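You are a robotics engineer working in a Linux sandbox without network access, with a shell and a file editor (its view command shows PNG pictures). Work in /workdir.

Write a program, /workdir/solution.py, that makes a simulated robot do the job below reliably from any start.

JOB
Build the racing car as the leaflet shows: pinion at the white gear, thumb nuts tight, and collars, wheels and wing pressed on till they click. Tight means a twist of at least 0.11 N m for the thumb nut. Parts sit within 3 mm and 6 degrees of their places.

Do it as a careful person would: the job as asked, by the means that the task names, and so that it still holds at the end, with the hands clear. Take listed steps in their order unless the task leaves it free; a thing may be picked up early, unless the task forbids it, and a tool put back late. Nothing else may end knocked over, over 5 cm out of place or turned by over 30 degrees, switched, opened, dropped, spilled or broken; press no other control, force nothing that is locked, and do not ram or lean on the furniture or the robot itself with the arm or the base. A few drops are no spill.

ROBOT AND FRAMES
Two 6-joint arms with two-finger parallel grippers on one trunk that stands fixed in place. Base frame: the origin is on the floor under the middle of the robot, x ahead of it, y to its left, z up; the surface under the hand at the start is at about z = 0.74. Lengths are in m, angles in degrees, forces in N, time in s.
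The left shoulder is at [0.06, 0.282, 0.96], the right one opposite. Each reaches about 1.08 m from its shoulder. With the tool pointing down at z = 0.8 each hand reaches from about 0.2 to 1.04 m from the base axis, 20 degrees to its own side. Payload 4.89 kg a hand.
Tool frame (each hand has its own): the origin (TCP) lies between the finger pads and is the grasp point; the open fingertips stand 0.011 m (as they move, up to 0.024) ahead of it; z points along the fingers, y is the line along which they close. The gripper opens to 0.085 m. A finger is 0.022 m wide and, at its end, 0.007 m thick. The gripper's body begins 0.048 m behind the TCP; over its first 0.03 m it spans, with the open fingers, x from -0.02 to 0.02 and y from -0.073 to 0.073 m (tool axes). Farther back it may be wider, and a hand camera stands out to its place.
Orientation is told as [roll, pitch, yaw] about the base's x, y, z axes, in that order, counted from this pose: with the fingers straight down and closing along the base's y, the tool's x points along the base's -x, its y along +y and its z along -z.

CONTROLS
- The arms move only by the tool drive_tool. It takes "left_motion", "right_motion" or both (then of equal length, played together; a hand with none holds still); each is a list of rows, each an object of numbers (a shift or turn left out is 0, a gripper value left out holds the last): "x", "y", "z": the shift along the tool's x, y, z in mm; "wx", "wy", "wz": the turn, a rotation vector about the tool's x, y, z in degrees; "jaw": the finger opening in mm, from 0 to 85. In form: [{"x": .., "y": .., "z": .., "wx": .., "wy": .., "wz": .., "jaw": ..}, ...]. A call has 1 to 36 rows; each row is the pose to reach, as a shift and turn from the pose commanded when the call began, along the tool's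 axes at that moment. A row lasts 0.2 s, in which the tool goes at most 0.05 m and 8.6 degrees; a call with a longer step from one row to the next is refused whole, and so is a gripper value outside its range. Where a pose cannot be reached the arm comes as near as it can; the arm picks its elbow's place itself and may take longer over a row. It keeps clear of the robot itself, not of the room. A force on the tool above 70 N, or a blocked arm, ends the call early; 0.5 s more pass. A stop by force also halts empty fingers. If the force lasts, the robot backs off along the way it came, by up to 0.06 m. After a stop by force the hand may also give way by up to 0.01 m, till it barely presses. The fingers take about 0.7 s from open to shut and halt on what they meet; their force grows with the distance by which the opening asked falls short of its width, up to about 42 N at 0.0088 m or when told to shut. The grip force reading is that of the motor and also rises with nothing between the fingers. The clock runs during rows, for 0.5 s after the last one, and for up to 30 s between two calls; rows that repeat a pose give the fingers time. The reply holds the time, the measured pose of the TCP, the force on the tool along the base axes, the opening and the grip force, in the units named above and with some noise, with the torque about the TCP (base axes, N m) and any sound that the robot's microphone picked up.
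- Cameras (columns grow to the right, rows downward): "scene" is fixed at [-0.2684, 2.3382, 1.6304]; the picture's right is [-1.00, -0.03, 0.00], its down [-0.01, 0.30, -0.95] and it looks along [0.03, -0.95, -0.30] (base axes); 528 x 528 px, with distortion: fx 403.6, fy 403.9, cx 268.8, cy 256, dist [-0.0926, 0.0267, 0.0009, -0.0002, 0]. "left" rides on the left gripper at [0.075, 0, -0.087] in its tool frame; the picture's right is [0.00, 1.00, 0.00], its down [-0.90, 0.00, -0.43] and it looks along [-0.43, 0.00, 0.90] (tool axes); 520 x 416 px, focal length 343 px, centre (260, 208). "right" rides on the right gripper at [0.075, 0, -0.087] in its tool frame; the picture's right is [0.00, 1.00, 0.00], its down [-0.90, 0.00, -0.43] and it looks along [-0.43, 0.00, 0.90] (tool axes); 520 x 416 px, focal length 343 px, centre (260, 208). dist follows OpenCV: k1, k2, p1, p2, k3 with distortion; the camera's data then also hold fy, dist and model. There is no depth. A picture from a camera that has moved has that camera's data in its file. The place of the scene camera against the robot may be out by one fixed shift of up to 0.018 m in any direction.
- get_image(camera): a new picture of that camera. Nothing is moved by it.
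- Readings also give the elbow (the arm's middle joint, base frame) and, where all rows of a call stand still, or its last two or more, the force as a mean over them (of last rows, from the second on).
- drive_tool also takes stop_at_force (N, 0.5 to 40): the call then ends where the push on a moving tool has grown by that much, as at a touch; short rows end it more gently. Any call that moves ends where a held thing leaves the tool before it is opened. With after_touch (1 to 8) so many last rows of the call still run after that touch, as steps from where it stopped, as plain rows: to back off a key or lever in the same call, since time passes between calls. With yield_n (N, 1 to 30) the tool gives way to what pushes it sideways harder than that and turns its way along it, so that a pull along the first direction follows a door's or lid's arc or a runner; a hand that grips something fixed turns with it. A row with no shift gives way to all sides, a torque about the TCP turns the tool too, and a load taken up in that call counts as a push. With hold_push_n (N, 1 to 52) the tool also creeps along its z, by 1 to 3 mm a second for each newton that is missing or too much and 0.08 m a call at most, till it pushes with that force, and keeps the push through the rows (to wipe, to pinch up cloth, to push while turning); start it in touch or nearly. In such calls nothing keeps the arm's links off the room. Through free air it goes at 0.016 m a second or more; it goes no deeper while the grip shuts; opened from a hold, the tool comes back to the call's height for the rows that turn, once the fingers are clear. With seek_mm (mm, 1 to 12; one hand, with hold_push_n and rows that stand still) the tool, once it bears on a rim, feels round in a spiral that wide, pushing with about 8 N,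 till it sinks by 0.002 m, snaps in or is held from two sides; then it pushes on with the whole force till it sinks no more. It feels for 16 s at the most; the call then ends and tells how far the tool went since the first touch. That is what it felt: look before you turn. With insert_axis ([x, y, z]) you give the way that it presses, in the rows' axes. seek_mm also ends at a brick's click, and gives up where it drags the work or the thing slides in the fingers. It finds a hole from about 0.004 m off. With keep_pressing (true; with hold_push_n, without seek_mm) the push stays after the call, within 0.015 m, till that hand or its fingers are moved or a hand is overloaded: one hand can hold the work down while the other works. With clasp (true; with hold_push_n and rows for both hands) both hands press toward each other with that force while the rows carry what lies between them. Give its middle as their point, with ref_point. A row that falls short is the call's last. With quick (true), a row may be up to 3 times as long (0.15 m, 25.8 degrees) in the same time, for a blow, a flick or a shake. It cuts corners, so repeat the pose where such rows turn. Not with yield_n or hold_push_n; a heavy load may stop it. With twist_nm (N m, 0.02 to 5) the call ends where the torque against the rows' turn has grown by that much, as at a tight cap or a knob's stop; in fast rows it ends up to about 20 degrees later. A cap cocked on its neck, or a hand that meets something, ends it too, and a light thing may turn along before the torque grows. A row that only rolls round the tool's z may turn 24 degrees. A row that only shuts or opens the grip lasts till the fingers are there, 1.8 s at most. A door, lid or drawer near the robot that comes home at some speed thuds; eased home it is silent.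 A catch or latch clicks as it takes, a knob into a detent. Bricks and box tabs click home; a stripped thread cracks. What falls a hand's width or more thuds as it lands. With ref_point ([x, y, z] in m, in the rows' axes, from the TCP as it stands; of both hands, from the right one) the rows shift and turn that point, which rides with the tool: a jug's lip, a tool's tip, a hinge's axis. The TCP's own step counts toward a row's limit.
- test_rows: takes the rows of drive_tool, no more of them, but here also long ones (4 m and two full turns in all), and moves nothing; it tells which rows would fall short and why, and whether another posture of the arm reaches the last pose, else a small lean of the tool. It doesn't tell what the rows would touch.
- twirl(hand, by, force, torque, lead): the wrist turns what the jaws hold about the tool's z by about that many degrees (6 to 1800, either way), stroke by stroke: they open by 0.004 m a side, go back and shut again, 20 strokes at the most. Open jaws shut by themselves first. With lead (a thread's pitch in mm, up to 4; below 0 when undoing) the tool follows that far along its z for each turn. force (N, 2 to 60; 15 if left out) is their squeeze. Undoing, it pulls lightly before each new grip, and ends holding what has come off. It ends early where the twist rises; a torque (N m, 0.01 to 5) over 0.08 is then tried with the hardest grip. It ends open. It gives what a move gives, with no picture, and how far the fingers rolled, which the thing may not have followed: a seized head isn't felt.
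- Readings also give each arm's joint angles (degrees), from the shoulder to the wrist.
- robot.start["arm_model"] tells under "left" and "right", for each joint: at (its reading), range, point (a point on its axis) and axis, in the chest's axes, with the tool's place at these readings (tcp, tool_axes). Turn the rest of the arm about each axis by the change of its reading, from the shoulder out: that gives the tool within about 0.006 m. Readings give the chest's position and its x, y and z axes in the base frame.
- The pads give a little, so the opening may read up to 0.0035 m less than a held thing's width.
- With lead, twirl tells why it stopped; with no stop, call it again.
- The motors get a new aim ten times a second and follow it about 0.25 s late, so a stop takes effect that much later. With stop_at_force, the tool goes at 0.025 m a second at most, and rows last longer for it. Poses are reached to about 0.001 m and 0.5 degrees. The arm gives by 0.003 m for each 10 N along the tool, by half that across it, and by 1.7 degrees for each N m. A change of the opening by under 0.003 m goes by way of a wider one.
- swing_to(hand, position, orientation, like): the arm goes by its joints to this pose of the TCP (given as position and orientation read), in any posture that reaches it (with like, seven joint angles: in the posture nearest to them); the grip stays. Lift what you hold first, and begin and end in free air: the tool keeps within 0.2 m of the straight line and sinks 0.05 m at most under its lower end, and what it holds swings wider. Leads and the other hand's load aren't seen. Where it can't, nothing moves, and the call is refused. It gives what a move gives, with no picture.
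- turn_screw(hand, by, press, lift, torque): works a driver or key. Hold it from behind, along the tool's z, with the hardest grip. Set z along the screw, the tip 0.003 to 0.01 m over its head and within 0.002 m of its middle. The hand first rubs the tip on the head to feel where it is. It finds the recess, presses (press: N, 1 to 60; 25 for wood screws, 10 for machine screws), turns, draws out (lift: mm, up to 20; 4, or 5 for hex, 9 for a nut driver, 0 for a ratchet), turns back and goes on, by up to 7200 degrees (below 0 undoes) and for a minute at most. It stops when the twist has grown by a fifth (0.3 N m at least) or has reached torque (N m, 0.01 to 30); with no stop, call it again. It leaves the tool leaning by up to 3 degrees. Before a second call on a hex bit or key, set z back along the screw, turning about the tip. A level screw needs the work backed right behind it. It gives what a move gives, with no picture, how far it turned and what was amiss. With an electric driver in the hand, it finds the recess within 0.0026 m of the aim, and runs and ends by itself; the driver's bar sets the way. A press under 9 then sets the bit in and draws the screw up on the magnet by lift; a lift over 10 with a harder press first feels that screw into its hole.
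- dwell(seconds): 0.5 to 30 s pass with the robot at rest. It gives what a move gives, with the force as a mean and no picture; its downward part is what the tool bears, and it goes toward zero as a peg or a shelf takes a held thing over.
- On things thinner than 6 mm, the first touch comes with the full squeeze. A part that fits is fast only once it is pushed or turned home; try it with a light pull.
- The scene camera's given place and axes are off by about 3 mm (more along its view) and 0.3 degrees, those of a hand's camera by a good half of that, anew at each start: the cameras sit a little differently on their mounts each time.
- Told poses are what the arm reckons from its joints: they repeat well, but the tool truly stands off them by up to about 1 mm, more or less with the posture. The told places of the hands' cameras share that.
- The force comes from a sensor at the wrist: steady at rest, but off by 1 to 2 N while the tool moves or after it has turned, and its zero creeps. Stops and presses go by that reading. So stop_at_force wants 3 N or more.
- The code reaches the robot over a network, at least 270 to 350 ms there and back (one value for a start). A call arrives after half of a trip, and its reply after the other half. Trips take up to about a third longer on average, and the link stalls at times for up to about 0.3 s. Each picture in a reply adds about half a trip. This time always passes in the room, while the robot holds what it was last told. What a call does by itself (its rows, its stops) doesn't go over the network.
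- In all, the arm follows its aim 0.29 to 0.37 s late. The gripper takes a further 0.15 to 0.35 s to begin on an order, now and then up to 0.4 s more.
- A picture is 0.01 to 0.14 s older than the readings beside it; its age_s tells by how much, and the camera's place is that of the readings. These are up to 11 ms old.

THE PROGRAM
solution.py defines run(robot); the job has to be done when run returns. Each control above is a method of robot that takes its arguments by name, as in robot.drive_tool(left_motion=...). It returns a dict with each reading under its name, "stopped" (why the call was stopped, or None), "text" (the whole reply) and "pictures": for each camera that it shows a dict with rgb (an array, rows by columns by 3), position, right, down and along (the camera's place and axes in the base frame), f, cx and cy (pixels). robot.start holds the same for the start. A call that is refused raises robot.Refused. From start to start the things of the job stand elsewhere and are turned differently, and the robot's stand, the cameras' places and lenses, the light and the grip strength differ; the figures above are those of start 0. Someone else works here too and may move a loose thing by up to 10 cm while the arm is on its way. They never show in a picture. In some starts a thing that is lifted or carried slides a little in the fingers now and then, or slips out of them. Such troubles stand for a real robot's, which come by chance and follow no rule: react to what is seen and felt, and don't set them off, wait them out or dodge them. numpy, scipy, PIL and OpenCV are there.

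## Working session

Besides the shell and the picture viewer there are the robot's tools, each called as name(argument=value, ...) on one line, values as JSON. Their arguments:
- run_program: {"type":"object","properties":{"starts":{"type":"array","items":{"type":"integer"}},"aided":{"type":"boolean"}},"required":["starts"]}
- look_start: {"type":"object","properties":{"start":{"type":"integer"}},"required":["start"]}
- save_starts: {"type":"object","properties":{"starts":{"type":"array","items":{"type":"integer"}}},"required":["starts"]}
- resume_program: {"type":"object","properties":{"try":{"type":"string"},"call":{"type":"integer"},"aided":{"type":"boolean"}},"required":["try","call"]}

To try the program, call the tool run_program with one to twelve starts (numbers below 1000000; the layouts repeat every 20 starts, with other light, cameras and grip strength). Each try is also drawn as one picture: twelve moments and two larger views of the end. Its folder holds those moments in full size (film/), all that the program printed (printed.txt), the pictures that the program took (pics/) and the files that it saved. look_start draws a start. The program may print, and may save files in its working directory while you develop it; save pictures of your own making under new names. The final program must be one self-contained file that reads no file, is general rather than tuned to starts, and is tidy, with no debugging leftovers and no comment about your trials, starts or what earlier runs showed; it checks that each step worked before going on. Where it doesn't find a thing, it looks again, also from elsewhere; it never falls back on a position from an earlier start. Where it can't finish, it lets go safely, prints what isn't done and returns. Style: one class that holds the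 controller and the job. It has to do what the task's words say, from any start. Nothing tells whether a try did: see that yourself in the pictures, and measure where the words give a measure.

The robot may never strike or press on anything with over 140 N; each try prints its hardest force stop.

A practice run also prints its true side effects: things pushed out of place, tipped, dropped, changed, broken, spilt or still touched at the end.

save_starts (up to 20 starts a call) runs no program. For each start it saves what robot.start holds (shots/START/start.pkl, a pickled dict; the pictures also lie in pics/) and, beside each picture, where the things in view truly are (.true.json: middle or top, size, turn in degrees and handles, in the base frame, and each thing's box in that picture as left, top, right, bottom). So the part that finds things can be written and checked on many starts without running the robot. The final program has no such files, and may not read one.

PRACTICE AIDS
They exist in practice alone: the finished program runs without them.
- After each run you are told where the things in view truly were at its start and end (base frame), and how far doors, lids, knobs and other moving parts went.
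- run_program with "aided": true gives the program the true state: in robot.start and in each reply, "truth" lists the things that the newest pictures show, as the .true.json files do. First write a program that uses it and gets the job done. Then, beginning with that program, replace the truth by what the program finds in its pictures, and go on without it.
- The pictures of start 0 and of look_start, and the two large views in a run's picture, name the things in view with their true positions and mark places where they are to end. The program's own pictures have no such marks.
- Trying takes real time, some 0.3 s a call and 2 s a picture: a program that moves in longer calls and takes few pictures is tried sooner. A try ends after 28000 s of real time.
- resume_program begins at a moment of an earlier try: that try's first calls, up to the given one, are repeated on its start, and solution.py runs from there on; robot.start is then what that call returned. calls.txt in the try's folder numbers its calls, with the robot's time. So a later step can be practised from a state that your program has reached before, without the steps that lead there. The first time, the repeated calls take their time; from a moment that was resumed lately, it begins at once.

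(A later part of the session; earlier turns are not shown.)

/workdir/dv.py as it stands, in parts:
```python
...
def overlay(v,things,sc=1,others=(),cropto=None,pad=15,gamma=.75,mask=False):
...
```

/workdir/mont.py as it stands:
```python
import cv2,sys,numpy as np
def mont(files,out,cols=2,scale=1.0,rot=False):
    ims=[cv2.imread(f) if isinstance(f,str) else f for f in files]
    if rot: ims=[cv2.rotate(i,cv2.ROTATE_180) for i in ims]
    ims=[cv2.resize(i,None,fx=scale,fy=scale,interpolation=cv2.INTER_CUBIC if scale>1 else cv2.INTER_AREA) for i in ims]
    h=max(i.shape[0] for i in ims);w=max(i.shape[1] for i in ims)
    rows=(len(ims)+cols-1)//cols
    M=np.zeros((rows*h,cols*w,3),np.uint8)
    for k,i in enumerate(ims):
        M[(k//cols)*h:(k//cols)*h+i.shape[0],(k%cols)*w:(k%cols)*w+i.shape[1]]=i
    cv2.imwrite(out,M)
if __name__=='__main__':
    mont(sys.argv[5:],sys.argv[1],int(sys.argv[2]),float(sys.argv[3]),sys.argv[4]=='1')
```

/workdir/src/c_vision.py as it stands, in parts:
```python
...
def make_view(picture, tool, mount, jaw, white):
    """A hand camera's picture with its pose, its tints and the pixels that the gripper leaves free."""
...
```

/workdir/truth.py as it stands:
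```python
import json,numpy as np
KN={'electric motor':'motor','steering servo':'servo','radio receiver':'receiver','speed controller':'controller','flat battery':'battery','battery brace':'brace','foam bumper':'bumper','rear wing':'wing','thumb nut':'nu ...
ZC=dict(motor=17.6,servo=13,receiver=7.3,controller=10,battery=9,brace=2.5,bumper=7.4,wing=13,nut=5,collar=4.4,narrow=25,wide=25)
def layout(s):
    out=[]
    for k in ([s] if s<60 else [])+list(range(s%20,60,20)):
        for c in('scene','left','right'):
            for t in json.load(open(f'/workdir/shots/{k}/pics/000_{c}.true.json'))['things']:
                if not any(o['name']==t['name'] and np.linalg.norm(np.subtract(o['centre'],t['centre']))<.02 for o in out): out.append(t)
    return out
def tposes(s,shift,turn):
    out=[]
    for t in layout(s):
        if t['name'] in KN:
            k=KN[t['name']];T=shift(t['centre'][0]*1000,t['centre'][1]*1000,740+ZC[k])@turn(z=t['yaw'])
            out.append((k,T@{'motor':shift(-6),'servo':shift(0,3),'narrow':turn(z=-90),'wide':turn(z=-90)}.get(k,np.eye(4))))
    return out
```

```bash
cd /workdir && cat src/c_vision.py
```

```text
# ---------------------------------------------------------------- pictures

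# Each colour, against the bench's own: log red/green, log blue/green, the range of its
# saturation (as a factor on these two), its spread, and the range of its log brightness.
PALETTE = np.array([
    (-0.03, 0.10, 0.3, 1.6, 0.13, -4.0, -0.75),  # BLACK
    (0.00, 0.07, 0.3, 1.5, 0.09, -1.7, -0.35),   # GREY
    (-0.03, 0.06, 0.0, 1.6, 0.07, -0.7, 1.0),    # WHITE
    (1.20, -0.14, 0.5, 1.3, 0.16, -1.3, 0.7),    # RED
    (0.66, -0.92, 0.5, 1.6, 0.20, -1.3, 0.6),    # ORANGE
    (0.13, -0.54, 0.5, 1.5, 0.11, -1.3, 0.7),    # BRASS
    (0.12, -1.55, 0.5, 1.6, 0.20, -1.5, 0.2),    # YELLOW
    (-0.65, -0.19, 0.5, 1.8, 0.13, -1.3, 0.5),   # GREEN
    (-0.80, 0.30, 0.7, 1.8, 0.12, -1.1, 0.6),    # CYAN
    (-0.55, 0.47, 0.6, 1.7, 0.11, -1.3, 0.3),    # BLUE
    (0.52, 0.92, 0.5, 1.3, 0.17, -1.2, 0.6),     # PURPLE
    (-0.02, 0.02, -1.5, 1.5, 0.06, -0.4, 0.5),   # BENCH
    (-0.31, 0.17, 0.7, 1.3, 0.06, -0.7, 0.4),    # BLUE_MAT
    (-0.38, -0.10, 0.7, 1.3, 0.06, -0.6, 0.4),   # GREEN_MAT
], np.float32)
DIRECTIONS = 8


def likeness(tints, colours):
    """How well, from 0 to 1, tints (log red/green, log blue/green, log brightness) suit colours."""
    a, b, value = np.moveaxis(tints, -1, 0)
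    to_a, to_b, pale, vivid, spread, dark, bright = np.moveaxis(PALETTE[colours], -1, 0)
    saturation = np.clip((a * to_a + b * to_b) / (to_a ** 2 + to_b ** 2), pale, vivid)
    off_hue = ((a - saturation * to_a) ** 2 + (b - saturation * to_b) ** 2) / spread ** 2
    return np.exp(-0.5 * (off_hue + ((value - np.clip(value, dark, bright)) / 0.15) ** 2))


def bench_white(pictures):
    """The bench's colour for one camera: the common tint that has the blue mat's beside it."""
    pixels = np.vstack([cv2.blur(picture["rgb"], (3, 3))[:250:2, ::2].reshape(-1, 3) for picture in pictures]) + 1.0
    a, b = np.log(pixels[:, ::2] / pixels[:, 1:2]).T
    counts = cv2.GaussianBlur(np.histogram2d(a, b, 100, [(-1, 1)] * 2)[0], (0, 0), 2.5) + 1
    both = counts * np.roll(counts, (20, -11), (0, 1))
    bench_a, bench_b = np.array(np.unravel_index(both.argmax(), both.shape)) * 0.02 - 0.99
    bench = pixels[np.hypot(a - bench_a, b - bench_b) < 0.08]
    return np.median(bench[bench[:, 1] >= 0.6 * np.percentile(bench[:, 1], 85)], 0).astype(np.float32)


def make_view(picture, tool, mount, jaw, white):
    """A hand camera's picture with its pose, its tints and the pixels that the gripper leaves free."""
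    tone = cv2.GaussianBlur(picture["rgb"].astype(np.float32), (0, 0), 0.6) / white
    logs = np.log(np.where(picture["rgb"] > 243, tone.max(2, keepdims=True), tone) + 0.04)
    view = SimpleNamespace(pose=tool @ mount, focal=picture["f"], tone=tone,
                           centre=np.array([picture["cx"], picture["cy"]]) - 0.5,
                           tints=np.dstack([logs[..., ::2] - logs[..., 1:2], logs.max(2)]),
                           free=np.zeros(tone.shape[:2], np.uint8), maps=None)
    view.free[3:-3, 3:-3] = 1
    for solid in gripper_shape(round(jaw)).solids[:6]:
        outline = cv2.convexHull(project(view, apply(tool, solid))[0].round().astype(np.int32))
        cv2.fillConvexPoly(view.free, outline, 0)
        cv2.polylines(view.free, [outline], True, 0, 6)
    return view


def project(view, points):
    """Pixels of points, and the points in the camera's frame."""
    local = (points - view.pose[:3, 3]) @ view.pose[:3, :3]
    return local[..., :2] / np.maximum(local[..., 2:], 5) * view.focal + view.centre, local


def ground(view, pixels, height):
    """Where the rays of these pixels meet a level."""
    rays = np.insert((pixels - view.centre) / view.focal, 2, 1, axis=-1) @ view.pose[:3, :3].T
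    return view.pose[:3, 3] + rays * (height - view.pose[2, 3]) / np.minimum(rays[..., 2:], -0.05)


def pixel_index(view, pixels):
    rows, columns = view.free.shape
    return (np.clip(pixels[..., 1] + 0.5, 0, rows - 1).astype(np.int32),
            np.clip(pixels[..., 0] + 0.5, 0, columns - 1).astype(np.int32))


def in_sight(view, points, others):
    """Which points lie in the picture, behind neither the gripper nor other (shape, pose) pairs."""
    seen = view.free[pixel_index(view, project(view, points)[0])] > 0
    eye = view.pose[:3, 3]
    rays = (points - eye) / np.linalg.norm(points - eye, axis=1, keepdims=True)
    for shape, pose in others:
        towards = pose[:3, 3] - eye
        near = np.flatnonzero(seen & (towards @ towards - (rays @ towards) ** 2 < (shape.radius + 1) ** 2))
        if len(near):
            back = inverse(pose)
            seen[near] = ~hides(shape, apply(back, points[near] - 1.5 * rays[near]), apply(back, eye), 0.6)
    return seen


def visible_edges(view, shape, pose, others):
    """Indices of the edge samples in sight, which are outline, and their share of all that face the eye."""
    index, outline = edges_seen(shape, apply(inverse(pose), view.pose[:3, 3]), 1500)
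    seen = in_sight(view, apply(pose, shape.edge[index]), others)
    return index[seen], outline[seen], seen.sum() / max(len(seen), 1)


def edge_normals(view, local, along):
    normals = np.cross(local, along @ view.pose[:3, :3])[:, :2]
    return normals / (np.linalg.norm(normals, axis=1, keepdims=True) + 1e-9)


def match_edges(view, shape, pose, index, reach):
    """Looks across each model edge for the picture's edge.

    Gives the offsets in pixels, their weights, and how the offsets change as the points move.
    """
    pixels, local = project(view, apply(pose, shape.edge[index]))
    normals = edge_normals(view, local, shape.edge_along[index] @ pose[:3, :3].T)
    steps = np.arange(-reach - 1, reach + 1.01, 0.5)
    across = pixels[:, None] + steps[:, None] * normals[:, None]
    profile = sum(cv2.remap(view.tone, (across + side * normals[:, None, ::-1] * [1, -1]).astype(np.float32),
                            None, cv2.INTER_CUBIC, borderMode=cv2.BORDER_REPLICATE) for side in (-1, 0, 1)) / 3
    slope = np.linalg.norm(profile[:, 2:] - profile[:, :-2], axis=2)
    before, peak, after = slope[:, :-2], slope[:, 1:-1], slope[:, 2:]
    offsets = steps[2:-2] + np.clip(0.25 * (before - after) / np.minimum(before - 2 * peak + after, -1e-6), -1, 1)
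    weights = ((peak > before) & (peak >= after)) * peak ** 2 / (peak ** 2 + 0.07 ** 2)
    best = np.arange(len(index)), np.argmax(weights * np.sqrt(peak) * np.exp(-(offsets / reach) ** 2), 1)
    change = np.c_[normals, -np.sum(normals * local[:, :2], 1) / local[:, 2]] * view.focal / local[:, 2:]
    return offsets[best], weights[best], change @ view.pose[:3, :3].T


def fit(views, shape, pose, spread, others=(), axes=np.eye(4), reach=3):
    """Moves a pose till the shape's edges lie on those of the pictures.

    The spread tells how far it may shift along, and turn about, each of the axes.
    """
    stiffness = 1 / (np.array(spread, float) + 1e-4) ** 2
    frame, moved = axes[:3, :3], np.zeros(6)
    for stage, search in enumerate((reach, reach, max(reach // 2, 2), 2, 2, 1.5, 1.5)):
        if stage in (0, 3):
            sights = [(view, visible_edges(view, shape, pose, others)[0]) for view in views]
        normal, gradient = np.diag(stiffness), -stiffness * moved
        for view, index in sights:
            if len(index) > 8:
                offsets, weights, change = match_edges(view, shape, pose, index, search)
                weights = weights / (1 + (offsets / (0.4 * search)) ** 2) ** 2 * min(1, 60 / len(index))
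                levers = np.radians(np.cross(shape.edge[index] @ pose[:3, :3].T, change))
                jacobian = np.c_[change @ frame, levers @ frame]
                normal = normal + jacobian.T @ (jacobian * weights[:, None])
                gradient = gradient + jacobian.T @ (weights * offsets)
        step = np.linalg.solve(normal, gradient)
        moved += step
        pose = shift(*(pose[:3, 3] + frame @ step[:3])) @ turn(*(frame @ step[3:])) @ shift(*-pose[:3, 3]) @ pose
    return pose


def agreement(view, shape, pose, others=()):
    """How well, from 0 to 1, a picture shows the shape's edges and colours there, and the share in sight."""
    index, outline, share = visible_edges(view, shape, pose, others)
    skin = skin_seen(shape, apply(inverse(pose), view.pose[:3, 3]), 400)
    skin = skin[in_sight(view, apply(pose, shape.skin[skin]), others)]
    if len(index) < 12 or len(skin) < 8:
        return 0.0, 0.0
    offsets, weights, _ = match_edges(view, shape, pose, index, 2)
    slack = 0.8 + 0.4 * view.focal / np.linalg.norm(pose[:3, 3] - view.pose[:3, 3])
    edges = np.average(weights * np.exp(-(offsets / slack) ** 2), weights=np.where(outline, 1, 0.4))
    colours = shape.skin_colour[skin]
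    like = likeness(view.tints[pixel_index(view, project(view, apply(pose, shape.skin[skin]))[0])], colours)
    return edges * np.average(like, weights=np.bincount(colours)[colours] ** -0.5), share


def verdict(views, shape, pose, others=()):
    """The agreement over all pictures, with more say for those that show much of it from near."""
    scores, says = [0.0], [0.05]
    for view in views:
        score, share = agreement(view, shape, pose, others)
        scores.append(score)
        says.append(share ** 2 * 450 / np.linalg.norm(pose[:3, 3] - view.pose[:3, 3]))
    return np.average(scores, weights=says)


def find_mount(pictures):
    """The camera's true pose on the gripper, from where its pictures show the open fingers."""
    blend = {**pictures[0], "rgb": np.mean([picture["rgb"] for picture in pictures], 0)}
    view = make_view(blend, np.eye(4), CAMERA, OPEN, np.float32(170))
    view.free[:] = 1
    view.free[378:] = view.free[318:, :108] = view.free[318:, -108:] = 0
    index, outline, _ = visible_edges(view, OPEN_FINGERS, np.eye(4), ())
    rim_only = SimpleNamespace(**{**vars(OPEN_FINGERS), "edge_sharp": False})
    index = index[outline]
    local = project(view, rim_only.edge[index])[1]
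    normals = edge_normals(view, local, rim_only.edge_along[index])
    outward = (rim_only.side_a + rim_only.side_b)[index] @ CAMERA[:3, :3]
    normals *= np.sign(np.sum(np.cross(local, rim_only.edge_along[index] @ CAMERA[:3, :3]) * outward, 1))[:, None]
    trials = np.mgrid[-4.5:4.6:0.5, -4.5:4.6:0.5, -9:9.1].reshape(3, -1).T @ CAMERA[:3, :3].T
    pixels = project(view, rim_only.edge[index] + trials[:, None])[0]
    outside, inside = (cv2.remap(view.tints[..., 2], (pixels + side * normals).astype(np.float32), None,
                                 cv2.INTER_LINEAR) for side in (1.5, -1.5))
    rough = shift(*trials[np.mean(outside - inside, 1).argmax()])
    return inverse(fit([view], rim_only, rough, (2, 2, 2, 0.15, 0.15, 0.15))) @ CAMERA


def cue_maps(view):
    """One map for each colour, then one for each direction of edges."""
    if view.maps is None:
        maps = [cv2.GaussianBlur(likeness(view.tints, colour), (0, 0), 1.0) for colour in range(ANY)]
        by_column, by_row = (cv2.Sobel(view.tone, -1, *order) / 8 for order in ((1, 0), (0, 1)))
        for angle in np.arange(DIRECTIONS) * np.pi / DIRECTIONS:
            cos, sin = np.float32([np.cos(angle), np.sin(angle)])
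            slope = np.maximum(np.linalg.norm(cos * by_column + sin * by_row, axis=2)
                               - np.linalg.norm(cos * by_row - sin * by_column, axis=2), 0)
            maps.append(cv2.GaussianBlur(slope / (slope + 0.1), (0, 0), 1.0) * 1.4)
        view.maps = np.where(view.free > 0, np.minimum(maps, 1) * 255, 90).astype(np.uint8)
    return view.maps


def sweep(view, shape, pose, shifts):
    """The best of many shifts of one pose by the picture's cue maps, as (score, pose)."""
    eye, maps = apply(inverse(pose), view.pose[:3, 3]), cue_maps(view)
    (index, outline), skin = edges_seen(shape, eye, 160), skin_seen(shape, eye, 120)
    if not len(index) or not len(skin):
        return 0.0, pose
    edge, colours = apply(pose, shape.edge[index]), shape.skin_colour[skin]
    normals = edge_normals(view, project(view, edge)[1], shape.edge_along[index] @ pose[:3, :3].T)
    directions = ANY + np.round(heading(normals.T) / 180 * DIRECTIONS).astype(int) % DIRECTIONS
    scores = 1.0
    for points, layers, weights in ((edge, directions, np.where(outline, 1, 0.4)),
                                    (apply(pose, shape.skin[skin]), colours, np.bincount(colours)[colours] ** -0.5)):
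        rows, columns = pixel_index(view, project(view, points + shifts[:, None])[0])
        scores = scores * (maps[layers, rows, columns] @ weights) / (255 * weights.sum())
    return scores.max(), shift(*shifts[scores.argmax()]) @ pose


def level_grid(half, step):
    steps = np.arange(-round(half / step), round(half / step) + 1) * step
    return np.array([(x, y, 0.0) for x in steps for y in steps if np.hypot(x, y) <= half + step / 2])


def blobs(view, colour, height, others):
    """Patches of a colour that no known thing explains, as (place on that level, area)."""
    maps = cue_maps(view)
    if colour == WHITE:
        print_marks = cv2.morphologyEx(view.tints[..., 2], cv2.MORPH_BLACKHAT, np.ones((7, 7)))
        paper = cv2.medianBlur(np.maximum(maps[WHITE], maps[BENCH]), 11) > 150
        patches = cv2.GaussianBlur(np.float32((print_marks > 0.1) & paper), (0, 0), 4) > 0.17
    else:
        patches = (maps[colour] > 90) & (maps[colour] > maps[BENCH:ANY].max(0))
    patches = cv2.morphologyEx(patches * view.free, cv2.MORPH_CLOSE, np.ones((3, 3)))
    for shape, pose in others:
        for solid in shape.solids:
            pixels = np.clip(project(view, apply(pose, solid))[0], -20000, 20000)
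            outline = cv2.convexHull(pixels.round().astype(np.int32))
            cv2.fillConvexPoly(patches, outline, 0)
            cv2.polylines(patches, [outline], True, 0, 3)
    patches = cv2.morphologyEx(patches, cv2.MORPH_OPEN, np.ones((5, 5) if colour <= WHITE else (2, 2)))
    _, _, stats, middles = cv2.connectedComponentsWithStats(patches)
    places = ground(view, middles[1:], height)
    return zip(places, stats[1:, cv2.CC_STAT_AREA] * (project(view, places)[1][:, 2] / view.focal) ** 2)


def on_bench(place):
    return 230 < place[0] < 1070 and -800 < place[1] < 600


def find_car(views):
    """The best pose of the chassis and its score; the search starts from the orange motor cradle."""
    best, tried = (0.0, None), []
    seeds = [(area, place, view) for view in views for place, area in blobs(view, ORANGE, PLATE_Z + 6, ())
             if 700 < area < 4500 and on_bench(place)]
    for _, place, view in sorted(seeds, key=lambda seed: abs(seed[0] - 1900)):
        if sum(np.linalg.norm(place - other) < 40 for other in tried) >= 2:
            continue
        tried.append(place)
        rough = [sweep(view, CHASSIS, shift(*place) @ turn(z=yaw) @ shift(0, -80, -6), level_grid(20, 4))
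                 for yaw in range(0, 360, 5)]
        pose = max(rough, key=first)[1]
        pose = max((sweep(view, CHASSIS, pose @ turn(z=yaw), level_grid(4.5, 1.5)) for yaw in range(-2, 3)), key=first)[1]
        for reach in (5, 3):
            pose = fit(views, CHASSIS, pose, (5, 5, 0.3, 0, 0, 2), reach=reach)
        best = max(best, (verdict(views, CHASSIS, pose), pose), key=first)
    return best


def first(pair):
    return pair[0]


def find_parts(views, kind, rests, others, wanted=on_bench):
    """Poses, best first and with their scores, in which parts of a kind may be lying on the bench."""
    found, shape = [], kind.shape
    height = np.mean([rest[2, 3] for rest, _ in rests])
    seeds = [(place, view) for view in views for colour in kind.keys
             for place, area in blobs(view, colour, height, others)
             if kind.area[0] < area < kind.area[1] and wanted(place)]
    for place, view in sorted(seeds, key=lambda seed: np.linalg.norm(seed[0] - seed[1].pose[:3, 3])):
        if any(score > 1.5 * kind.least and np.linalg.norm(place - pose[:3, 3]) < 0.4 * shape.radius + 5
               for score, pose in found):
            continue
        step = max(2.2 * np.linalg.norm(place - view.pose[:3, 3]) / view.focal, 0.04 * shape.radius)
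        swing = min(np.degrees(1.6 * step / shape.radius), 15)
        grid = level_grid(0.15 * shape.radius + 7, step)
        rough = [sweep(view, shape, shift(*place[:2]) @ turn(z=yaw) @ rest, grid) + (period,)
                 for rest, period in rests for yaw in np.arange(0, period or 1, swing)]
        for _ in range(3):
            if not rough:
                break
            score, start, period = max(rough, key=first)
            rough = [other for other in rough if other[0] > 0.7 * score and gap(other[1], start)[1] > 25]
            pose = fit(views, shape, start, (4, 4, 0, 0, 0, 8 if period else 0), others, reach=4)
            found.append((verdict(views, shape, pose, others), pose))
    distinct = []
    for score, pose in sorted(found, key=first, reverse=True):
        if not any(overlap(shape, pose, shape, other) for _, other in distinct):
            distinct.append((score, pose))
    return distinct


def overlap(shape, pose, other_shape, other_pose):
    return (gap(pose, other_pose)[0] < shape.radius + other_shape.radius
            and np.mean(distance(other_shape, apply(inverse(other_pose) @ pose, 0.9 * shape.skin)) < 0) > 0.03)
```

```bash
cd /workdir && cat src/d_plan.py src/e_job.py
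```

```text
# ---------------------------------------------------------------- the leaflet's steps

DOWN = turn(y=180)


def pinch(width, beyond, headings=(0, 180), centre=(0, 0, 0), rolls=(0,), cost=0.0):
    """Ways to grip across one width of a part, as (cost, width, tool pose in the part's frame).

    The fingers close along the part's y, turned by a heading about its z and by a roll about its x.
    They lean about that line, and their tips reach beyond the centre by one of the given lengths.
    """
    return [(cost + 0.12 * abs(lean) + 0.06 * abs(roll - rolls[0]) + 1.0 * rank, width,
             shift(*centre) @ turn(x=roll) @ turn(z=yaw) @ DOWN @ turn(y=lean) @ shift(z=depth - tip_depth(width)))
            for yaw in headings for roll in rolls for rank, depth in enumerate(beyond)
            for lean in (*range(-180, 180, 15), -8, 8, -22, 22)]


def make_kind(name, keys, area, least, height, period, grips, round_about=None):
    """A kind of part: how to find it lying on the bench, its symmetries, and how to grip it."""
    symmetries = [np.eye(4)]
    if round_about is not None:
        symmetries = [turn(*(round_about * angle)) for angle in range(0, 360, 15)]
    elif period == 180:
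        symmetries.append(turn(z=180))
    costs, widths, poses = map(np.array, zip(*grips))
    return SimpleNamespace(name=name, shape=SHAPES[name], keys=keys, area=area, least=least,
                           upright=(shift(z=TABLE_Z + height), period), round_about=round_about,
                           symmetries=np.array(symmetries), grip_costs=costs, grip_widths=widths, grips=poses)


ALL_ROUND = range(0, 360, 30)
WHEEL_GRIPS = pinch(44, (8,), rolls=(0, -15, 15, -30, 30))
KINDS = {kind.name: kind for kind in (
    make_kind("motor", [PURPLE], (300, 2500), 0.22, 17.6, 360, pinch(35, (3.5,), rolls=(7,))),
    make_kind("wing", [RED], (1200, 5500), 0.27, 13, 360, pinch(31, (6,), centre=(0, -0.7, 6), rolls=(0, 14))),
    make_kind("brace", [RED], (700, 3500), 0.33, 2.5, 180, pinch(16, (1.2, -0.4, -1.8, -3.2))),
    make_kind("receiver", [GREEN], (80, 1100), 0.27, 7.3, 360,
              pinch(20, (2, 0, -2)) + pinch(26, (2, 0, -2), (90, 270), cost=0.5)),
    make_kind("controller", [BLUE], (80, 1600), 0.2, 10, 180,
              pinch(28, (4.5, 2, 0)) + pinch(32, (4.5, 2, 0), (90, 270), cost=0.2)),
    make_kind("collar", [CYAN], (30, 400), 0.28, 4.4, 0, pinch(14, (2.6, 1, -0.4, -1.6), ALL_ROUND), EZ),
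    make_kind("nut", [BRASS], (60, 500), 0.33, 5, 0, pinch(16, (2.6, 1, -0.4, -1.6), ALL_ROUND), EZ),
    make_kind("wide", [BLACK], (600, 3200), 0.38, 25, 180, WHEEL_GRIPS, EX),
    make_kind("narrow", [BLACK], (500, 2500), 0.38, 25, 180, WHEEL_GRIPS, EX),
    make_kind("servo", [RED, GREY], (40, 1300), 0.2, 13, 360, pinch(35, (3, 0), (90, 270))),
    make_kind("bumper", [GREY], (1000, 4500), 0.33, 7.4, 180, pinch(28, (4, 2, 0))),
    make_kind("battery", [WHITE], (500, 6000), 0.4, 9, 180, pinch(47, (2, 0), centre=(-33, 0, 0))),
)}


def make_step(name, seat, entry, fastening=None, way=-EZ):
    """A part's seat in the car's frame, the way it goes on, and how far from the seat it first engages."""
    facing = turn(z=180) if way[0] > 0 else np.eye(4)
    return SimpleNamespace(kind=KINDS[name], seat=shift(*seat) @ facing, entry=entry, fastening=fastening, way=way)


STEPS = [
    make_step("motor", (0, 80, 19.6), 10),
    make_step("controller", (20.8, -24, 10), 3.5),
    make_step("receiver", (-20.8, -24, 7.3), 3.5),
    make_step("servo", (0, -60, 13), 6.3),
    make_step("battery", (0, 26, 9), 5.2),
    make_step("brace", (0, 26, 20.5), 15),
    *[make_step("nut", (55 * side, 26, 28), 10, "screw") for side in (1, -1)],
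    make_step("bumper", (0, -122, 7.4), 38),
    *[make_step("collar", (22 * side, -122, 19.4), 23, "click") for side in (1, -1)],
    *[make_step("narrow", (69.5 * side, -91, 15), 14, "click", -side * EX) for side in (1, -1)],
    *[make_step("wide", (65 * side, 105, 15), 14, "click", -side * EX) for side in (1, -1)],
    make_step("wing", (0, 128.2, 55), 10, "click"),
]


# ---------------------------------------------------------------- reach and clearance

SIDES = {"left": 1, "right": -1}
LONGEST_STRETCH = 803


def posture(hand, tools):
    """For tool poses: the arm's bearing, its stretch from shoulder to forearm's end, and the wrist's roll."""
    wrist = tools[..., :3, 3] - 242 * tools[..., :3, 2] - (60, 420 * SIDES[hand], 960)
    offset = np.arcsin(np.minimum(134 / np.hypot(wrist[..., 0], wrist[..., 1]), 1))
    bearing = np.arctan2(wrist[..., 1], wrist[..., 0]) + SIDES[hand] * offset
    ahead = np.stack([np.cos(bearing), np.sin(bearing), 0 * bearing], -1)
    link = np.cross(tools[..., :3, 2], np.cross(EZ, ahead))
    link /= np.linalg.norm(link, axis=-1, keepdims=True) + 1e-9
    end = wrist - 100 * link
    roll = np.arctan2(-np.sum(tools[..., :3, 1] * link, -1), -np.sum(tools[..., :3, 0] * link, -1))
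    return np.degrees(bearing), np.hypot(np.sum(end * ahead, -1), end[..., 2]), np.degrees(roll)


def slant(tools):
    return np.degrees(np.arccos(np.clip(-tools[..., 2, 2], -1, 1)))


def effort(hand, tools, steepest):
    """How awkward tool poses are for an arm; infinite where they are out of its reach."""
    _, stretch, roll = posture(hand, tools)
    able = ((stretch > 170) & (stretch < LONGEST_STRETCH) & (np.abs(roll) < 168)
            & (slant(tools) < steepest) & (SIDES[hand] * tools[..., 1, 3] > -230))
    return np.where(able, stretch / 200 + np.maximum(stretch - 760, 0) / 25 + np.maximum(260 - stretch, 0) / 40
                    + (roll / 130) ** 2 + 0.05 * slant(tools), np.inf)


def within_reach(hand, tool):
    """The tool pose, drawn in towards the shoulder as far as needed."""
    for _ in range(3):
        bearing, stretch, _ = posture(hand, tool)
        tool = shift(*turn(z=bearing)[:3, 0] * min(0, LONGEST_STRETCH + 2 - stretch)) @ tool
    return tool


def glide(hand, waypoints, step):
    """Poses through the waypoints, for which the wrist never rolls through the end of its range."""
    knots = []
    for tool in waypoints:
        lean = np.cross(-EZ, tool[:3, 2])
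        lean *= slant(tool) / (np.linalg.norm(lean) + 1e-9)
        bearing, _, roll = posture(hand, tool)
        yaw = heading((turn(*-lean) @ tool @ DOWN)[:3, 0])
        knots.append(np.r_[tool[:3, 3], lean[:2], yaw + 360 * round((bearing + roll - yaw) / 360)])
    path = []
    for a, b in zip(knots, knots[1:]):
        count = int(np.ceil(max(np.linalg.norm((b - a)[:3]) / step, np.linalg.norm((b - a)[3:]) / 7) - 0.01))
        path += [shift(*at[:3]) @ turn(*at[3:5]) @ turn(z=at[5]) @ DOWN for at in np.linspace(a, b, count + 1)[1:]]
    return [pose for a, b in zip([waypoints[0]] + path, path) for pose in between(a, b, step, 7.8)]


def clearance(shape, pose, others):
    """The least distance from a shape to other (shape, pose) pairs, up to 30."""
    least, back = 30.0, inverse(pose)
    for other, other_pose in others:
        if gap(pose, other_pose)[0] < min(shape.radius, 170) + other.radius + 30:
            points = apply(back @ other_pose, other.points)
            points = points[np.all((points > shape.corners.min(0) - least) & (points < shape.corners.max(0) + least), 1)]
            if len(points):
                least = min(least, distance(shape, points).min())
    return least


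def lowest(shape, pose):
    return apply(pose, shape.corners)[:, 2].min()


def finger_room(tool, jaws, others):
    """The gripper's clearance at each of these openings, also a little way back; negative if it is in the bench."""
    shapes = [gripper_shape(round(jaw)) for jaw in jaws]
    if lowest(shapes[0], tool) < TABLE_Z + 1:
        return -1.0
    return min(min(clearance(shape, tool, others) for shape in shapes),
               clearance(shapes[-1], tool @ shift(z=-20), others))


def plan_grip(kind, pose, goal, others, steepest=62, hands=HANDS):
    """The easiest way to take a part where it lies and set it at the goal, or None."""
    options = []
    picks = pose @ kind.symmetries[:, None] @ kind.grips
    places = goal @ kind.grips
    for hand in hands:
        costs = effort(hand, picks, 62) + effort(hand, places, steepest) + kind.grip_costs
        options += [(costs[index], hand, *index) for index in zip(*np.nonzero(np.isfinite(costs)))]
    best, rooms = None, {}

    def room(tool, jaws):
        key = (jaws, *tool[:3].round(2).ravel())
        if key not in rooms:
            rooms[key] = finger_room(tool, jaws, others)
        return rooms[key]

    for cost, hand, symmetry, grip in sorted(options):
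        if best and cost >= best.cost:
            break
        width, tool = kind.grip_widths[grip], picks[symmetry, grip]
        if room(places[grip], (width, width + 5)) < 0.3:
            continue
        for spare, penalty in ((14, 0), (6, 1.5)):
            free = room(tool, (width, width + spare))
            total = cost + penalty + 0.6 * max(0, 5 - free)
            if free > 0.8 and (not best or total < best.cost):
                best = SimpleNamespace(cost=total, hand=hand, tool=tool, width=width, opening=width + spare,
                                       in_hand=inverse(kind.grips[grip]))
    return best


def way_out(loads, others):
    """The shortest level shift after which (shape, pose) loads can rise clear of what overhangs them."""
    def free(offset):
        return min(clearance(shape, shift(*offset) @ pose, others) for shape, pose in loads)

    at_start = min(free((0, 0, 3)), 2.5)
    for length in range(0, 100, 12):
        for angle in range(0, 360 if length else 1, 30):
            offset = turn(z=angle)[:3, 0] * length
            if (all(free(offset + rise * EZ) > 2.5 for rise in range(10, 75, 8))
                    and all(free(offset * share + 3 * EZ) >= at_start - 0.3 for share in (0.3, 0.6, 1))):
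                return offset
    return np.zeros(3)


# ---------------------------------------------------------------- the job

class CarBuilder:
    """Drives the two arms through the leaflet's steps."""

    def __init__(self, robot):
        self.robot = robot
        self.state = robot.start
        self.cameras = {}
        self.car = None
        self.parts = []

    def tool(self, hand):
        pose = shift(*np.multiply(self.state[hand + "_position"], 1000))
        pose[:3, :3] = Rotation.from_euler("xyz", self.state[hand + "_orientation"], degrees=True).as_matrix()
        return pose @ DOWN

    def jaw(self, hand):
        return self.state[hand + "_gripper_width"] * 1000

    def call(self, control, **arguments):
        self.state = getattr(self.robot, control)(**arguments)

    def drive(self, hand, poses, jaw=None, **options):
        for start in range(0, len(poses), 36):
            moves = inverse(self.tool(hand)) @ np.array(poses[start:start + 36])
            rows = [dict(zip(("x", "y", "z", "wx", "wy", "wz"), map(float, (*move[:3, 3], *rotation_vector(move)))),
                         **({} if jaw is None else {"jaw": float(jaw)})) for move in moves]
            self.call("drive_tool", **{hand + "_motion": rows}, **options)
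            if self.state["stopped"]:
                return False
        return True

    def line(self, hand, goal, step=30, jaw=None, **options):
        return self.drive(hand, between(self.tool(hand), goal, step, 7) + [goal], jaw, **options)

    def set_jaw(self, hand, jaw):
        self.drive(hand, [self.tool(hand)] * 2, jaw)

    def things(self, without=None):
        return ([(shape, self.car) for shape in (CHASSIS, STAND, LEAFLET)]
                + [(part.kind.shape, part.pose) for part in self.parts if part is not without])

    def travel(self, hand, goal, jaw=None, level=885):
        here = self.tool(hand)
        ends = [within_reach(hand, shift(z=max(0, level - pose[2, 3])) @ pose) for pose in (here, goal)]
        return self.drive(hand, glide(hand, [here, *ends, goal], 40) + [goal], jaw)

    def photo(self, hand):
        return self.robot.get_image(camera=hand)["pictures"][hand]

    def look(self, hand):
        mount, white = self.cameras[hand]
        return make_view(self.photo(hand), self.tool(hand), mount, self.jaw(hand), white)

    def park(self, hand):
        goal = shift(380, 470 * SIDES[hand], 1040) @ DOWN
        if gap(self.tool(hand), goal)[0] > 20:
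            self.travel(hand, goal, OPEN)

    def survey(self):
        views = []
        for hand in HANDS:
            shots = [(self.robot.start["pictures"][hand], self.tool(hand))]
            for x, y, z, pitch in ((720, 300, 1080, -15), (640, 280, 1060, 0), (420, 230, 1060, 0)):
                self.travel(hand, shift(x, y * SIDES[hand], z) @ turn(y=pitch) @ DOWN)
                shots.append((self.photo(hand), self.tool(hand)))
            pictures = [picture for picture, _ in shots]
            mount, white = self.cameras[hand] = find_mount(pictures[1:]), bench_white(pictures)
            views += [make_view(picture, tool, mount, OPEN, white) for picture, tool in shots]
            self.park(hand)
        _, self.car = find_car(views)
        return views


def run(robot):
    CarBuilder(robot).build()
```

```bash
cd /workdir && cat dev_base.py dev1.py dv.py t4.py
```

```text
import pickle, time, base64, zlib
np.set_printoptions(suppress=True, precision=2, linewidth=200)
KN={'electric motor':'motor','steering servo':'servo','radio receiver':'receiver','speed controller':'controller','flat battery':'battery','battery brace':'brace','foam bumper':'bumper','rear wing':'wing','thumb nut':'nut','post collar':'collar','narrow foam wheel':'narrow','wide foam wheel':'wide'}
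def six(T): return np.r_[T[:3,3],rotation_vector(T)].round(2)
class Dev(CarBuilder):
    n=0
    def call(self, control, **a):
        super().call(control, **a); self.n+=1
        h=a.get('hand') or ('left' if 'left_motion' in a else 'right'); l=self.state
        std=('position','orientation','contact_force','moment','gripper_width','grip_force','joint angles','elbow')
        ex={k:v for k,v in l.items() if k not in('pictures','truth','text','time_s','chest position','chest axes','arm_model') and not any(k==x+'_'+b for x in HANDS for b in std) and 'joints allow' not in k and 'mean force' not in k and v is not None}
        o={k:v for k,v in a.items() if 'motion' not in k}
        p=self.tool(h)[:3,3] if self.car is None else apply(inverse(self.car),self.tool(h)[:3,3])
        print(f"   #{self.n} t={l['time_s']} {control[:5]} {h[0]} {len(a.get(h+'_motion',[]))} {o or ''} p={p.round(1)} F={l[h+'_contact_force']} M={l[h+'_moment']} w={self.jaw(h):.1f} g={l[h+'_grip_force']} {ex or ''}")
    def photo(self, hand):
        r=self.robot.get_image(camera=hand); self.n+=1; self.truth=r.get('truth')
        pc=r['pictures'][hand]
        pickle.dump(dict(pic=pc,hand=hand,tool=self.tool(hand),jaw=self.jaw(hand),cameras=self.cameras,car=self.car,truth=self.truth,
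                         parts=[(p.kind.name,p.pose,p.fitted) for p in self.parts]),open(f'v{self.n:03d}.pkl','wb'))
        print(f'   #{self.n} photo {hand}')
        return pc
    def tell(self,name):
        for t in self.truth or []:
            if KN.get(t['name'])==name: print('   TRUE',name,apply(inverse(self.car),np.array(t['centre'])*1000).round(1),t['yaw'],t['tilt'],(np.array(t['foot_top_z'])*1000-PLATE_Z).round(1),{k:v for k,v in t.items() if k not in('name','centre','yaw','tilt','foot_top_z','box','size')} or '')
    def pick(self,step):
        goal=self.car@step.seat
        part=min((p for p in self.parts if p.kind is step.kind and not p.fitted),key=lambda p:gap(p.pose,goal)[0]);kind=part.kind
        print('==',kind.name)
        steep=2 if step.fastening=='screw' else 62
        g=plan_grip(kind,part.pose,goal,self.things(part),steep);h=g.hand
        self.park(HANDS[h=='left'])
        self.travel(h,within_reach(h,shift(z=70)@g.tool),OPEN)
        v=self.look(h);P=fit([v],kind.shape,part.pose,(3,3,0,0,0,4 if kind.upright[1] else 0),self.things(part),reach=5)
        print('  close',six(inverse(part.pose)@P),agreement(v,kind.shape,P,self.things(part)));part.pose=P
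        g=plan_grip(kind,part.pose,goal,self.things(part),steep,[h])
        self.line(h,g.tool@shift(z=-25),12,g.opening)
        self.line(h,g.tool,5,stop_at_force=8)
        self.set_jaw(h,0)
        self.line(h,shift(z=30)@g.tool,10)
        return part,g
    def hover(self,step,part,g):
        h=g.hand;kind=part.kind
        at=lambda car,d,ih:car@shift(*(-d*step.way))@step.seat@inverse(ih)
        self.travel(h,at(self.car,step.entry+8,g.in_hand))
        v=self.look(h);T=self.tool(h)
        P=fit([v],kind.shape,T@g.in_hand,(1,.5,.4,.3,1,.5),axes=T,reach=4)
        ih=inverse(T)@P
        oth=[(kind.shape,P)]+self.things(part)[3:]
        car=fit([v],CHASSIS,self.car,(2,2,1,.1,.1,.5),oth,reach=4)
        print('  inhand',(ih-g.in_hand)[:3,3],six(ih@inverse(g.in_hand))[3:],agreement(v,kind.shape,P),'car',car[:3,3],six(inverse(self.car)@car)[3:],agreement(v,CHASSIS,car,oth))
        self.at=lambda d:at(car,d,ih)
        self.left=lambda:round(float((self.at(0)-self.tool(h))[:3,3]@car[:3,:3]@step.way),2)
        self.axis=[float(x) for x in T[:3,:3].T@car[:3,:3]@step.way]
    def place(self,step,part,g):
        h=g.hand;kind=part.kind
        self.hover(step,part,g)
        self.line(h,self.at(step.entry+3),3,stop_at_force=5)
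        self.line(h,self.at(-3),.8,stop_at_force=4);print('  left',self.left())
        if step.fastening=='click':
            self.look(h);self.tell(kind.name)
            for f in (10,20,30,45):
                self.drive(h,[self.tool(h)]*8,hold_push_n=f,insert_axis=self.axis);print('  push',f,'left',self.left())
                if 'click' in self.state['text']: print(self.state['text']);break
        elif step.fastening=='screw':
            self.look(h);self.tell(kind.name)
            for k in range(4):
                self.call('twirl',hand=h,by=720,force=15,torque=.14,lead=.8);print('  left',self.left())
                if k==0: print(self.state['text'])
                self.look(h);self.tell(kind.name)
                if self.state['stopped'] or 'twist' in self.state['text']: break
        elif self.left()>1.5:
            self.drive(h,[self.tool(h)]*4,hold_push_n=10,seek_mm=3);print('  seek left',self.left(),self.state['text'])
        self.set_jaw(h,g.width+5)
        self.line(h,within_reach(h,self.tool(h)@shift(z=-50)),12)
        part.pose=self.car@step.seat;part.fitted=True
        v=self.look(h);P=fit([v],kind.shape,part.pose,(2,2,1,2,2,2),self.things(part),reach=4)
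        print('  seated',six(inverse(part.pose)@P),agreement(v,kind.shape,P,self.things(part)));self.tell(kind.name)
    def build(self):
        views=self.survey()
        for t in self.robot.start['truth']:
            if t['name'] in KN:
                k=KINDS[KN[t['name']]]
                T=shift(t['centre'][0]*1000,t['centre'][1]*1000)@k.upright[0]@turn(z=t['yaw'])@{'motor':shift(-5),'servo':shift(0,3),'narrow':turn(z=-90),'wide':turn(z=-90)}.get(k.name,np.eye(4))
                self.parts.append(SimpleNamespace(kind=k,pose=T,fitted=False))
        for step in STEPS:
            part,g=self.pick(step)
            if step.kind.name=='wing':
                self.travel('left',shift(450,60,1000)@turn(x=-50)@DOWN)
                for T in (shift(450,-90,950)@turn(z=90)@turn(y=-80)@DOWN,shift(420,-80,960)@turn(z=60)@turn(y=-70)@DOWN):
                    self.travel('right',T,OPEN);self.look('right')
                self.travel('left',shift(450,60,1000)@turn(x=-75)@DOWN);self.look('right');self.look('left')
                self.park('right')
            self.place(step,part,g)
        for h in HANDS: self.park(h)
def run(robot):
    Dev(robot).build()
import os
os.environ.setdefault('OMP_NUM_THREADS','1');os.environ.setdefault('OPENBLAS_NUM_THREADS','1')
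import glob,pickle,time,sys
for f in sorted(glob.glob('/workdir/src/[a-y]_*.py')): exec(compile(open(f).read(),f,'exec'))
cv2.setNumThreads(1)
from mont import mont
from truth import KN,ZC,layout
np.set_printoptions(suppress=True,precision=2,linewidth=160)
CARS=[(726,-40),(676,-90),(626,10),(626,-40),(776,-90),(726,10),(726,110),(726,10),(726,-40),(626,-90),(626,-40),(676,-40),(726,10),(626,60),(626,-40),(726,60),(626,-90),(626,60),(676,-40),(676,60)]
def tcar(s): return shift(*CARS[s%20],PLATE_Z)@turn(z=-90)
def dtool(d,h):
    T=np.eye(4);T[:3,:3]=Rotation.from_euler('xyz',d[h+'_orientation'],degrees=True).as_matrix()@np.diag([-1.,1,-1]);T[:3,3]=np.array(d[h+'_position'])*1000;return T
def rundir(s): return f'/workdir/runs/00{7 if s<10 else 8}_start{s}'
def tpose(t):
    k=KN[t['name']];T=shift(t['centre'][0]*1000,t['centre'][1]*1000,740+ZC[k])@turn(z=t['yaw'])
    return k,T@{'motor':shift(-6),'servo':shift(0,3),'narrow':turn(z=-90),'wide':turn(z=-90)}.get(k,np.eye(4))
def tparts(s):
    out=layout(s%20)
    for f in glob.glob(rundir(s%20)+'/p_s0*.pkl'):
        for t in pickle.load(open(f,'rb'))['truth']:
            if not any(o['name']==t['name'] and np.linalg.norm(np.subtract(o['centre'],t['centre']))<.02 for o in out): out.append(t)
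    return [tpose(t) for t in out if t['name'] in KN]
def survey_views(s):
    r=rundir(s);st=pickle.load(open(r+'/start.pkl','rb'));views=[]
    for h in HANDS:
        ps=[(d['pic'],d['rd']) for d in (pickle.load(open(f'{r}/p_s{k}{h}.pkl','rb')) for k in range(3))]+[(st['pictures'][h],st)]
        white=bench_white([p for p,_ in ps]);mount=find_mount([p for p,_ in ps[:3]])
        for p,rd in ps:
            v=make_view(p,dtool(rd,h),mount,85,white);v.rgb=p['rgb'];views.append(v)
    return views
def overlay(v,things,sc=1,others=(),cropto=None,pad=15,gamma=.75,mask=False):
    rgb=getattr(v,'rgb',None)
    if rgb is None: rgb=np.clip(v.tone*170,0,255).astype(np.uint8)
    im=(255*(rgb[:,:,::-1]/255.)**gamma).astype(np.uint8)
    if mask: im[v.free==0,2]=120
    im=cv2.resize(im,None,fx=sc,fy=sc,interpolation=cv2.INTER_CUBIC)
    for sh,T in things:
        i,o,_=visible_edges(v,sh,T,[x for x in list(things)+list(others) if x[1] is not T])
        if not len(i): continue
        off,w,_=match_edges(v,sh,T,i,2);uv=project(v,apply(T,sh.edge[i]))[0]
        for p,oo,ww in zip((uv+.5)*sc-.5,off,w):
            cv2.circle(im,tuple((p*16).astype(int)),10,(0,255,0) if abs(oo)<.8 and ww>.3 else (0,0,255) if ww>.3 else (255,255,0),-1,cv2.LINE_AA,4)
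    if cropto is not None:
        uv=project(v,apply(cropto[1],cropto[0].corners))[0];c=(uv.min(0)+uv.max(0))/2*sc;w=int(min(400,np.ptp(uv,axis=0).max()+2*pad)*sc)
        im=cv2.resize(cv2.getRectSubPix(im,(w,w),(float(np.clip(c[0],0,519*sc)),float(np.clip(c[1],0,415*sc)))),(320,320),interpolation=cv2.INTER_AREA)
    return im
from dv import *
NS=SimpleNamespace
K=dict(motor=([PURPLE],(300,2500),17.6,360,1),wing=([RED],(1200,5500),13,360,1),brace=([RED],(700,3500),2.5,180,1),receiver=([GREEN],(80,1100),7.3,360,1),
 controller=([BLUE],(80,1600),10,180,1),collar=([CYAN],(30,400),4.4,0,2),nut=([BRASS],(60,500),5,0,2),wide=([BLACK],(600,3200),25,180,2),narrow=([BLACK],(500,2500),25,180,2),servo=([RED,GREY],(40,1300),13,360,1),bumper=([GREY],(1000,4500),7.4,180,1),battery=([WHITE],(500,6000),9,180,1))
for s in map(int,sys.argv[1:]):
    t0=time.time();vs=survey_views(s);sc,car=find_car(vs);tp=tparts(s)
    out=f'{s} car {sc:.2f} {gap(car,tcar(s))[0]:.1f} {time.time()-t0:.0f}s |'
    oth=[(CHASSIS,car),(STAND,car),(LEAFLET,car)]
    for k,(keys,area,z,per,n) in K.items():
        kind=NS(shape=SHAPES[k],keys=keys,area=area,least=.25)
        f=find_parts(vs,kind,[(shift(z=740+z),per)],oth)
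        out+=' '+k[:4]
        for i,(sc,T) in enumerate(f[:n+1]):
            d,a=min(gap(T,P) for kk,P in tp if kk==k);a=abs((a+per/2)%per-per/2) if per else 0
            good=d<4 and a<5
            out+=f' {sc*100:.0f}'+('' if good else f'!!({d:.0f},{a:.0f})') if i<n else f'/{sc*100:.0f}'
        if len(f)<n: out+=' MISSING'
        oth+=[(SHAPES[k],T) for _,T in f[:n]]
    print(out,f'{time.time()-t0:.0f}s',flush=True)
```

```bash
cd /workdir && ls runs runs/009_start0 runs/009_start0/film v | head -200; cat mont.py truth.py; cat t5.py
```

```text
runs:
002_start0
003_start0
004_start0
007_start0
007_start1
007_start2
007_start3
007_start4
007_start5
007_start6
007_start7
007_start8
007_start9
008_start10
008_start11
008_start12
008_start13
008_start14
008_start15
008_start16
008_start17
008_start18
008_start19
009_start0

runs/009_start0:
calls.txt
film
film.png
pics
printed.txt
solution.py
v002.pkl
v004.pkl
v006.pkl
v009.pkl
v011.pkl
v013.pkl
v016.pkl
v022.pkl
v027.pkl
v030.pkl
v036.pkl
v042.pkl
v045.pkl
v051.pkl
v056.pkl
v058.pkl
v064.pkl
v069.pkl
v072.pkl
v078.pkl
v083.pkl
v085.pkl
v091.pkl
v099.pkl
v101.pkl
v107.pkl
v110.pkl
v112.pkl
v114.pkl
v116.pkl
v119.pkl
v121.pkl
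v127.pkl
v130.pkl
v132.pkl
v134.pkl
v136.pkl
v139.pkl
v142.pkl
v148.pkl
v154.pkl
v156.pkl
v162.pkl
v166.pkl
v173.pkl
v176.pkl
v182.pkl
v185.pkl
v192.pkl
v194.pkl
v200.pkl
v203.pkl
v210.pkl
v213.pkl
v219.pkl
v222.pkl
v229.pkl
v232.pkl
v238.pkl
v241.pkl
v248.pkl
v251.pkl
v257.pkl
v260.pkl
v267.pkl
v269.pkl
v276.pkl
v278.pkl
v280.pkl
v281.pkl
v284.pkl
v287.pkl
v294.pkl

runs/009_start0/film:
00_0s.png
01_28s.png
02_58s.png
03_96s.png
04_127s.png
05_159s.png
06_218s.png
07_280s.png
08_482s.png
09_692s.png
10_853s.png
11_1042s.png

v:
a.png
b.png
c.png
d.png
import cv2,sys,numpy as np
def mont(files,out,cols=2,scale=1.0,rot=False):
    ims=[cv2.imread(f) if isinstance(f,str) else f for f in files]
    if rot: ims=[cv2.rotate(i,cv2.ROTATE_180) for i in ims]
    ims=[cv2.resize(i,None,fx=scale,fy=scale,interpolation=cv2.INTER_CUBIC if scale>1 else cv2.INTER_AREA) for i in ims]
    h=max(i.shape[0] for i in ims);w=max(i.shape[1] for i in ims)
    rows=(len(ims)+cols-1)//cols
    M=np.zeros((rows*h,cols*w,3),np.uint8)
    for k,i in enumerate(ims):
        M[(k//cols)*h:(k//cols)*h+i.shape[0],(k%cols)*w:(k%cols)*w+i.shape[1]]=i
    cv2.imwrite(out,M)
if __name__=='__main__':
    mont(sys.argv[5:],sys.argv[1],int(sys.argv[2]),float(sys.argv[3]),sys.argv[4]=='1')
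import json,numpy as np
KN={'electric motor':'motor','steering servo':'servo','radio receiver':'receiver','speed controller':'controller','flat battery':'battery','battery brace':'brace','foam bumper':'bumper','rear wing':'wing','thumb nut':'nut','post collar':'collar','narrow foam wheel':'narrow','wide foam wheel':'wide'}
ZC=dict(motor=17.6,servo=13,receiver=7.3,controller=10,battery=9,brace=2.5,bumper=7.4,wing=13,nut=5,collar=4.4,narrow=25,wide=25)
def layout(s):
    out=[]
    for k in ([s] if s<60 else [])+list(range(s%20,60,20)):
        for c in('scene','left','right'):
            for t in json.load(open(f'/workdir/shots/{k}/pics/000_{c}.true.json'))['things']:
                if not any(o['name']==t['name'] and np.linalg.norm(np.subtract(o['centre'],t['centre']))<.02 for o in out): out.append(t)
    return out
def tposes(s,shift,turn):
    out=[]
    for t in layout(s):
        if t['name'] in KN:
            k=KN[t['name']];T=shift(t['centre'][0]*1000,t['centre'][1]*1000,740+ZC[k])@turn(z=t['yaw'])
            out.append((k,T@{'motor':shift(-6),'servo':shift(0,3),'narrow':turn(z=-90),'wide':turn(z=-90)}.get(k,np.eye(4))))
    return out
from dv import *
st=pickle.load(open('shots/0/start.pkl','rb'))
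for n in ('c_top','c_sideL0','c_sideR1','c_back','nut2','motor2','wing2'):
    d=pickle.load(open(f'runs/003_start0/p_{n}.pkl','rb'));h=d['hand'];q=d['rd'][h+'_joint angles']
    print(h,np.array(posture(h,dtool(d['rd'],h))),q[0],np.sqrt(425**2+392**2+2*425*392*np.cos(np.radians(q[3]))).round(),q[6],d['rd'][h+'_orientation'])
for s in map(int,sys.argv[1:]):
    t0=time.time();car=tcar(s);parts=[SimpleNamespace(kind=KINDS[k],pose=T,fitted=False) for k,T in tparts(s)];out=f'{s}:'
    for step in STEPS:
        goal=car@step.seat;p=min((p for p in parts if p.kind is step.kind and not p.fitted),key=lambda p:gap(p.pose,goal)[0])
        oth=[(CHASSIS,car),(STAND,car),(LEAFLET,car)]+[(q.kind.shape,q.pose) for q in parts if q is not p]
        g=plan_grip(p.kind,p.pose,goal,oth,2 if step.fastening=='screw' else 62)
        out+=' '+p.kind.name[:4]
        if g:
            pl=goal@inverse(g.in_hand);wo=way_out([(p.kind.shape,p.pose),(gripper_shape(g.width),g.tool)],oth)
            out+=f' {g.hand[0]}{g.cost:.0f}'+(f'[{slant(g.tool):.0f},{slant(pl):.0f}]' if max(slant(g.tool),slant(pl))>7.5 else '')+(f'out{wo[:2].round()}' if wo.any() else '')
        else: out+=' NONE'
        p.pose=goal;p.fitted=True
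    print(out,f'{time.time()-t0:.0f}s',flush=True)
```

View /workdir/start0/pics/000_left.png

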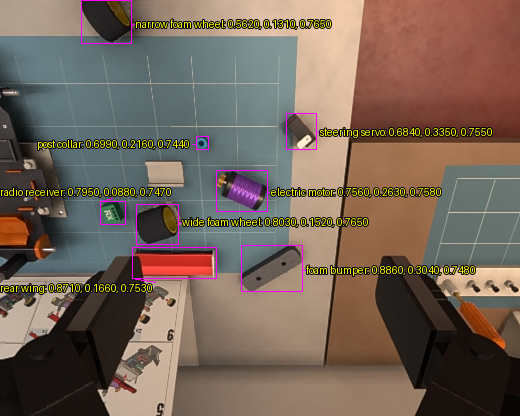

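View /workdir/start0/pics/000_right.png

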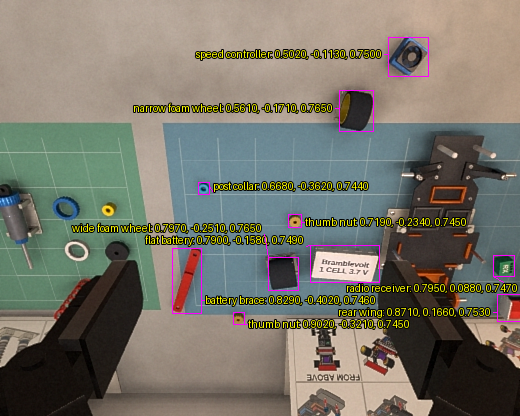

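```bash
cd /workdir && cat >> dv.py <<'EOF'
def loadv(f):
    d=pickle.load(open(f,'rb'));mount,white=d['cameras'][d['hand']]
    v=make_view(d['pic'],d['tool'],mount,d['jaw'],white);v.rgb=d['pic']['rgb'];v.d=d
    return v
EOF
python -c "
from dv import *
ims=[overlay(loadv(f'runs/009_start0/v{n}.pkl'),[]) for n in (269,276,278,280,281,284,287,294,267)]
mont(ims,'v/a.png',3)
"
```

```text
(no output)
```

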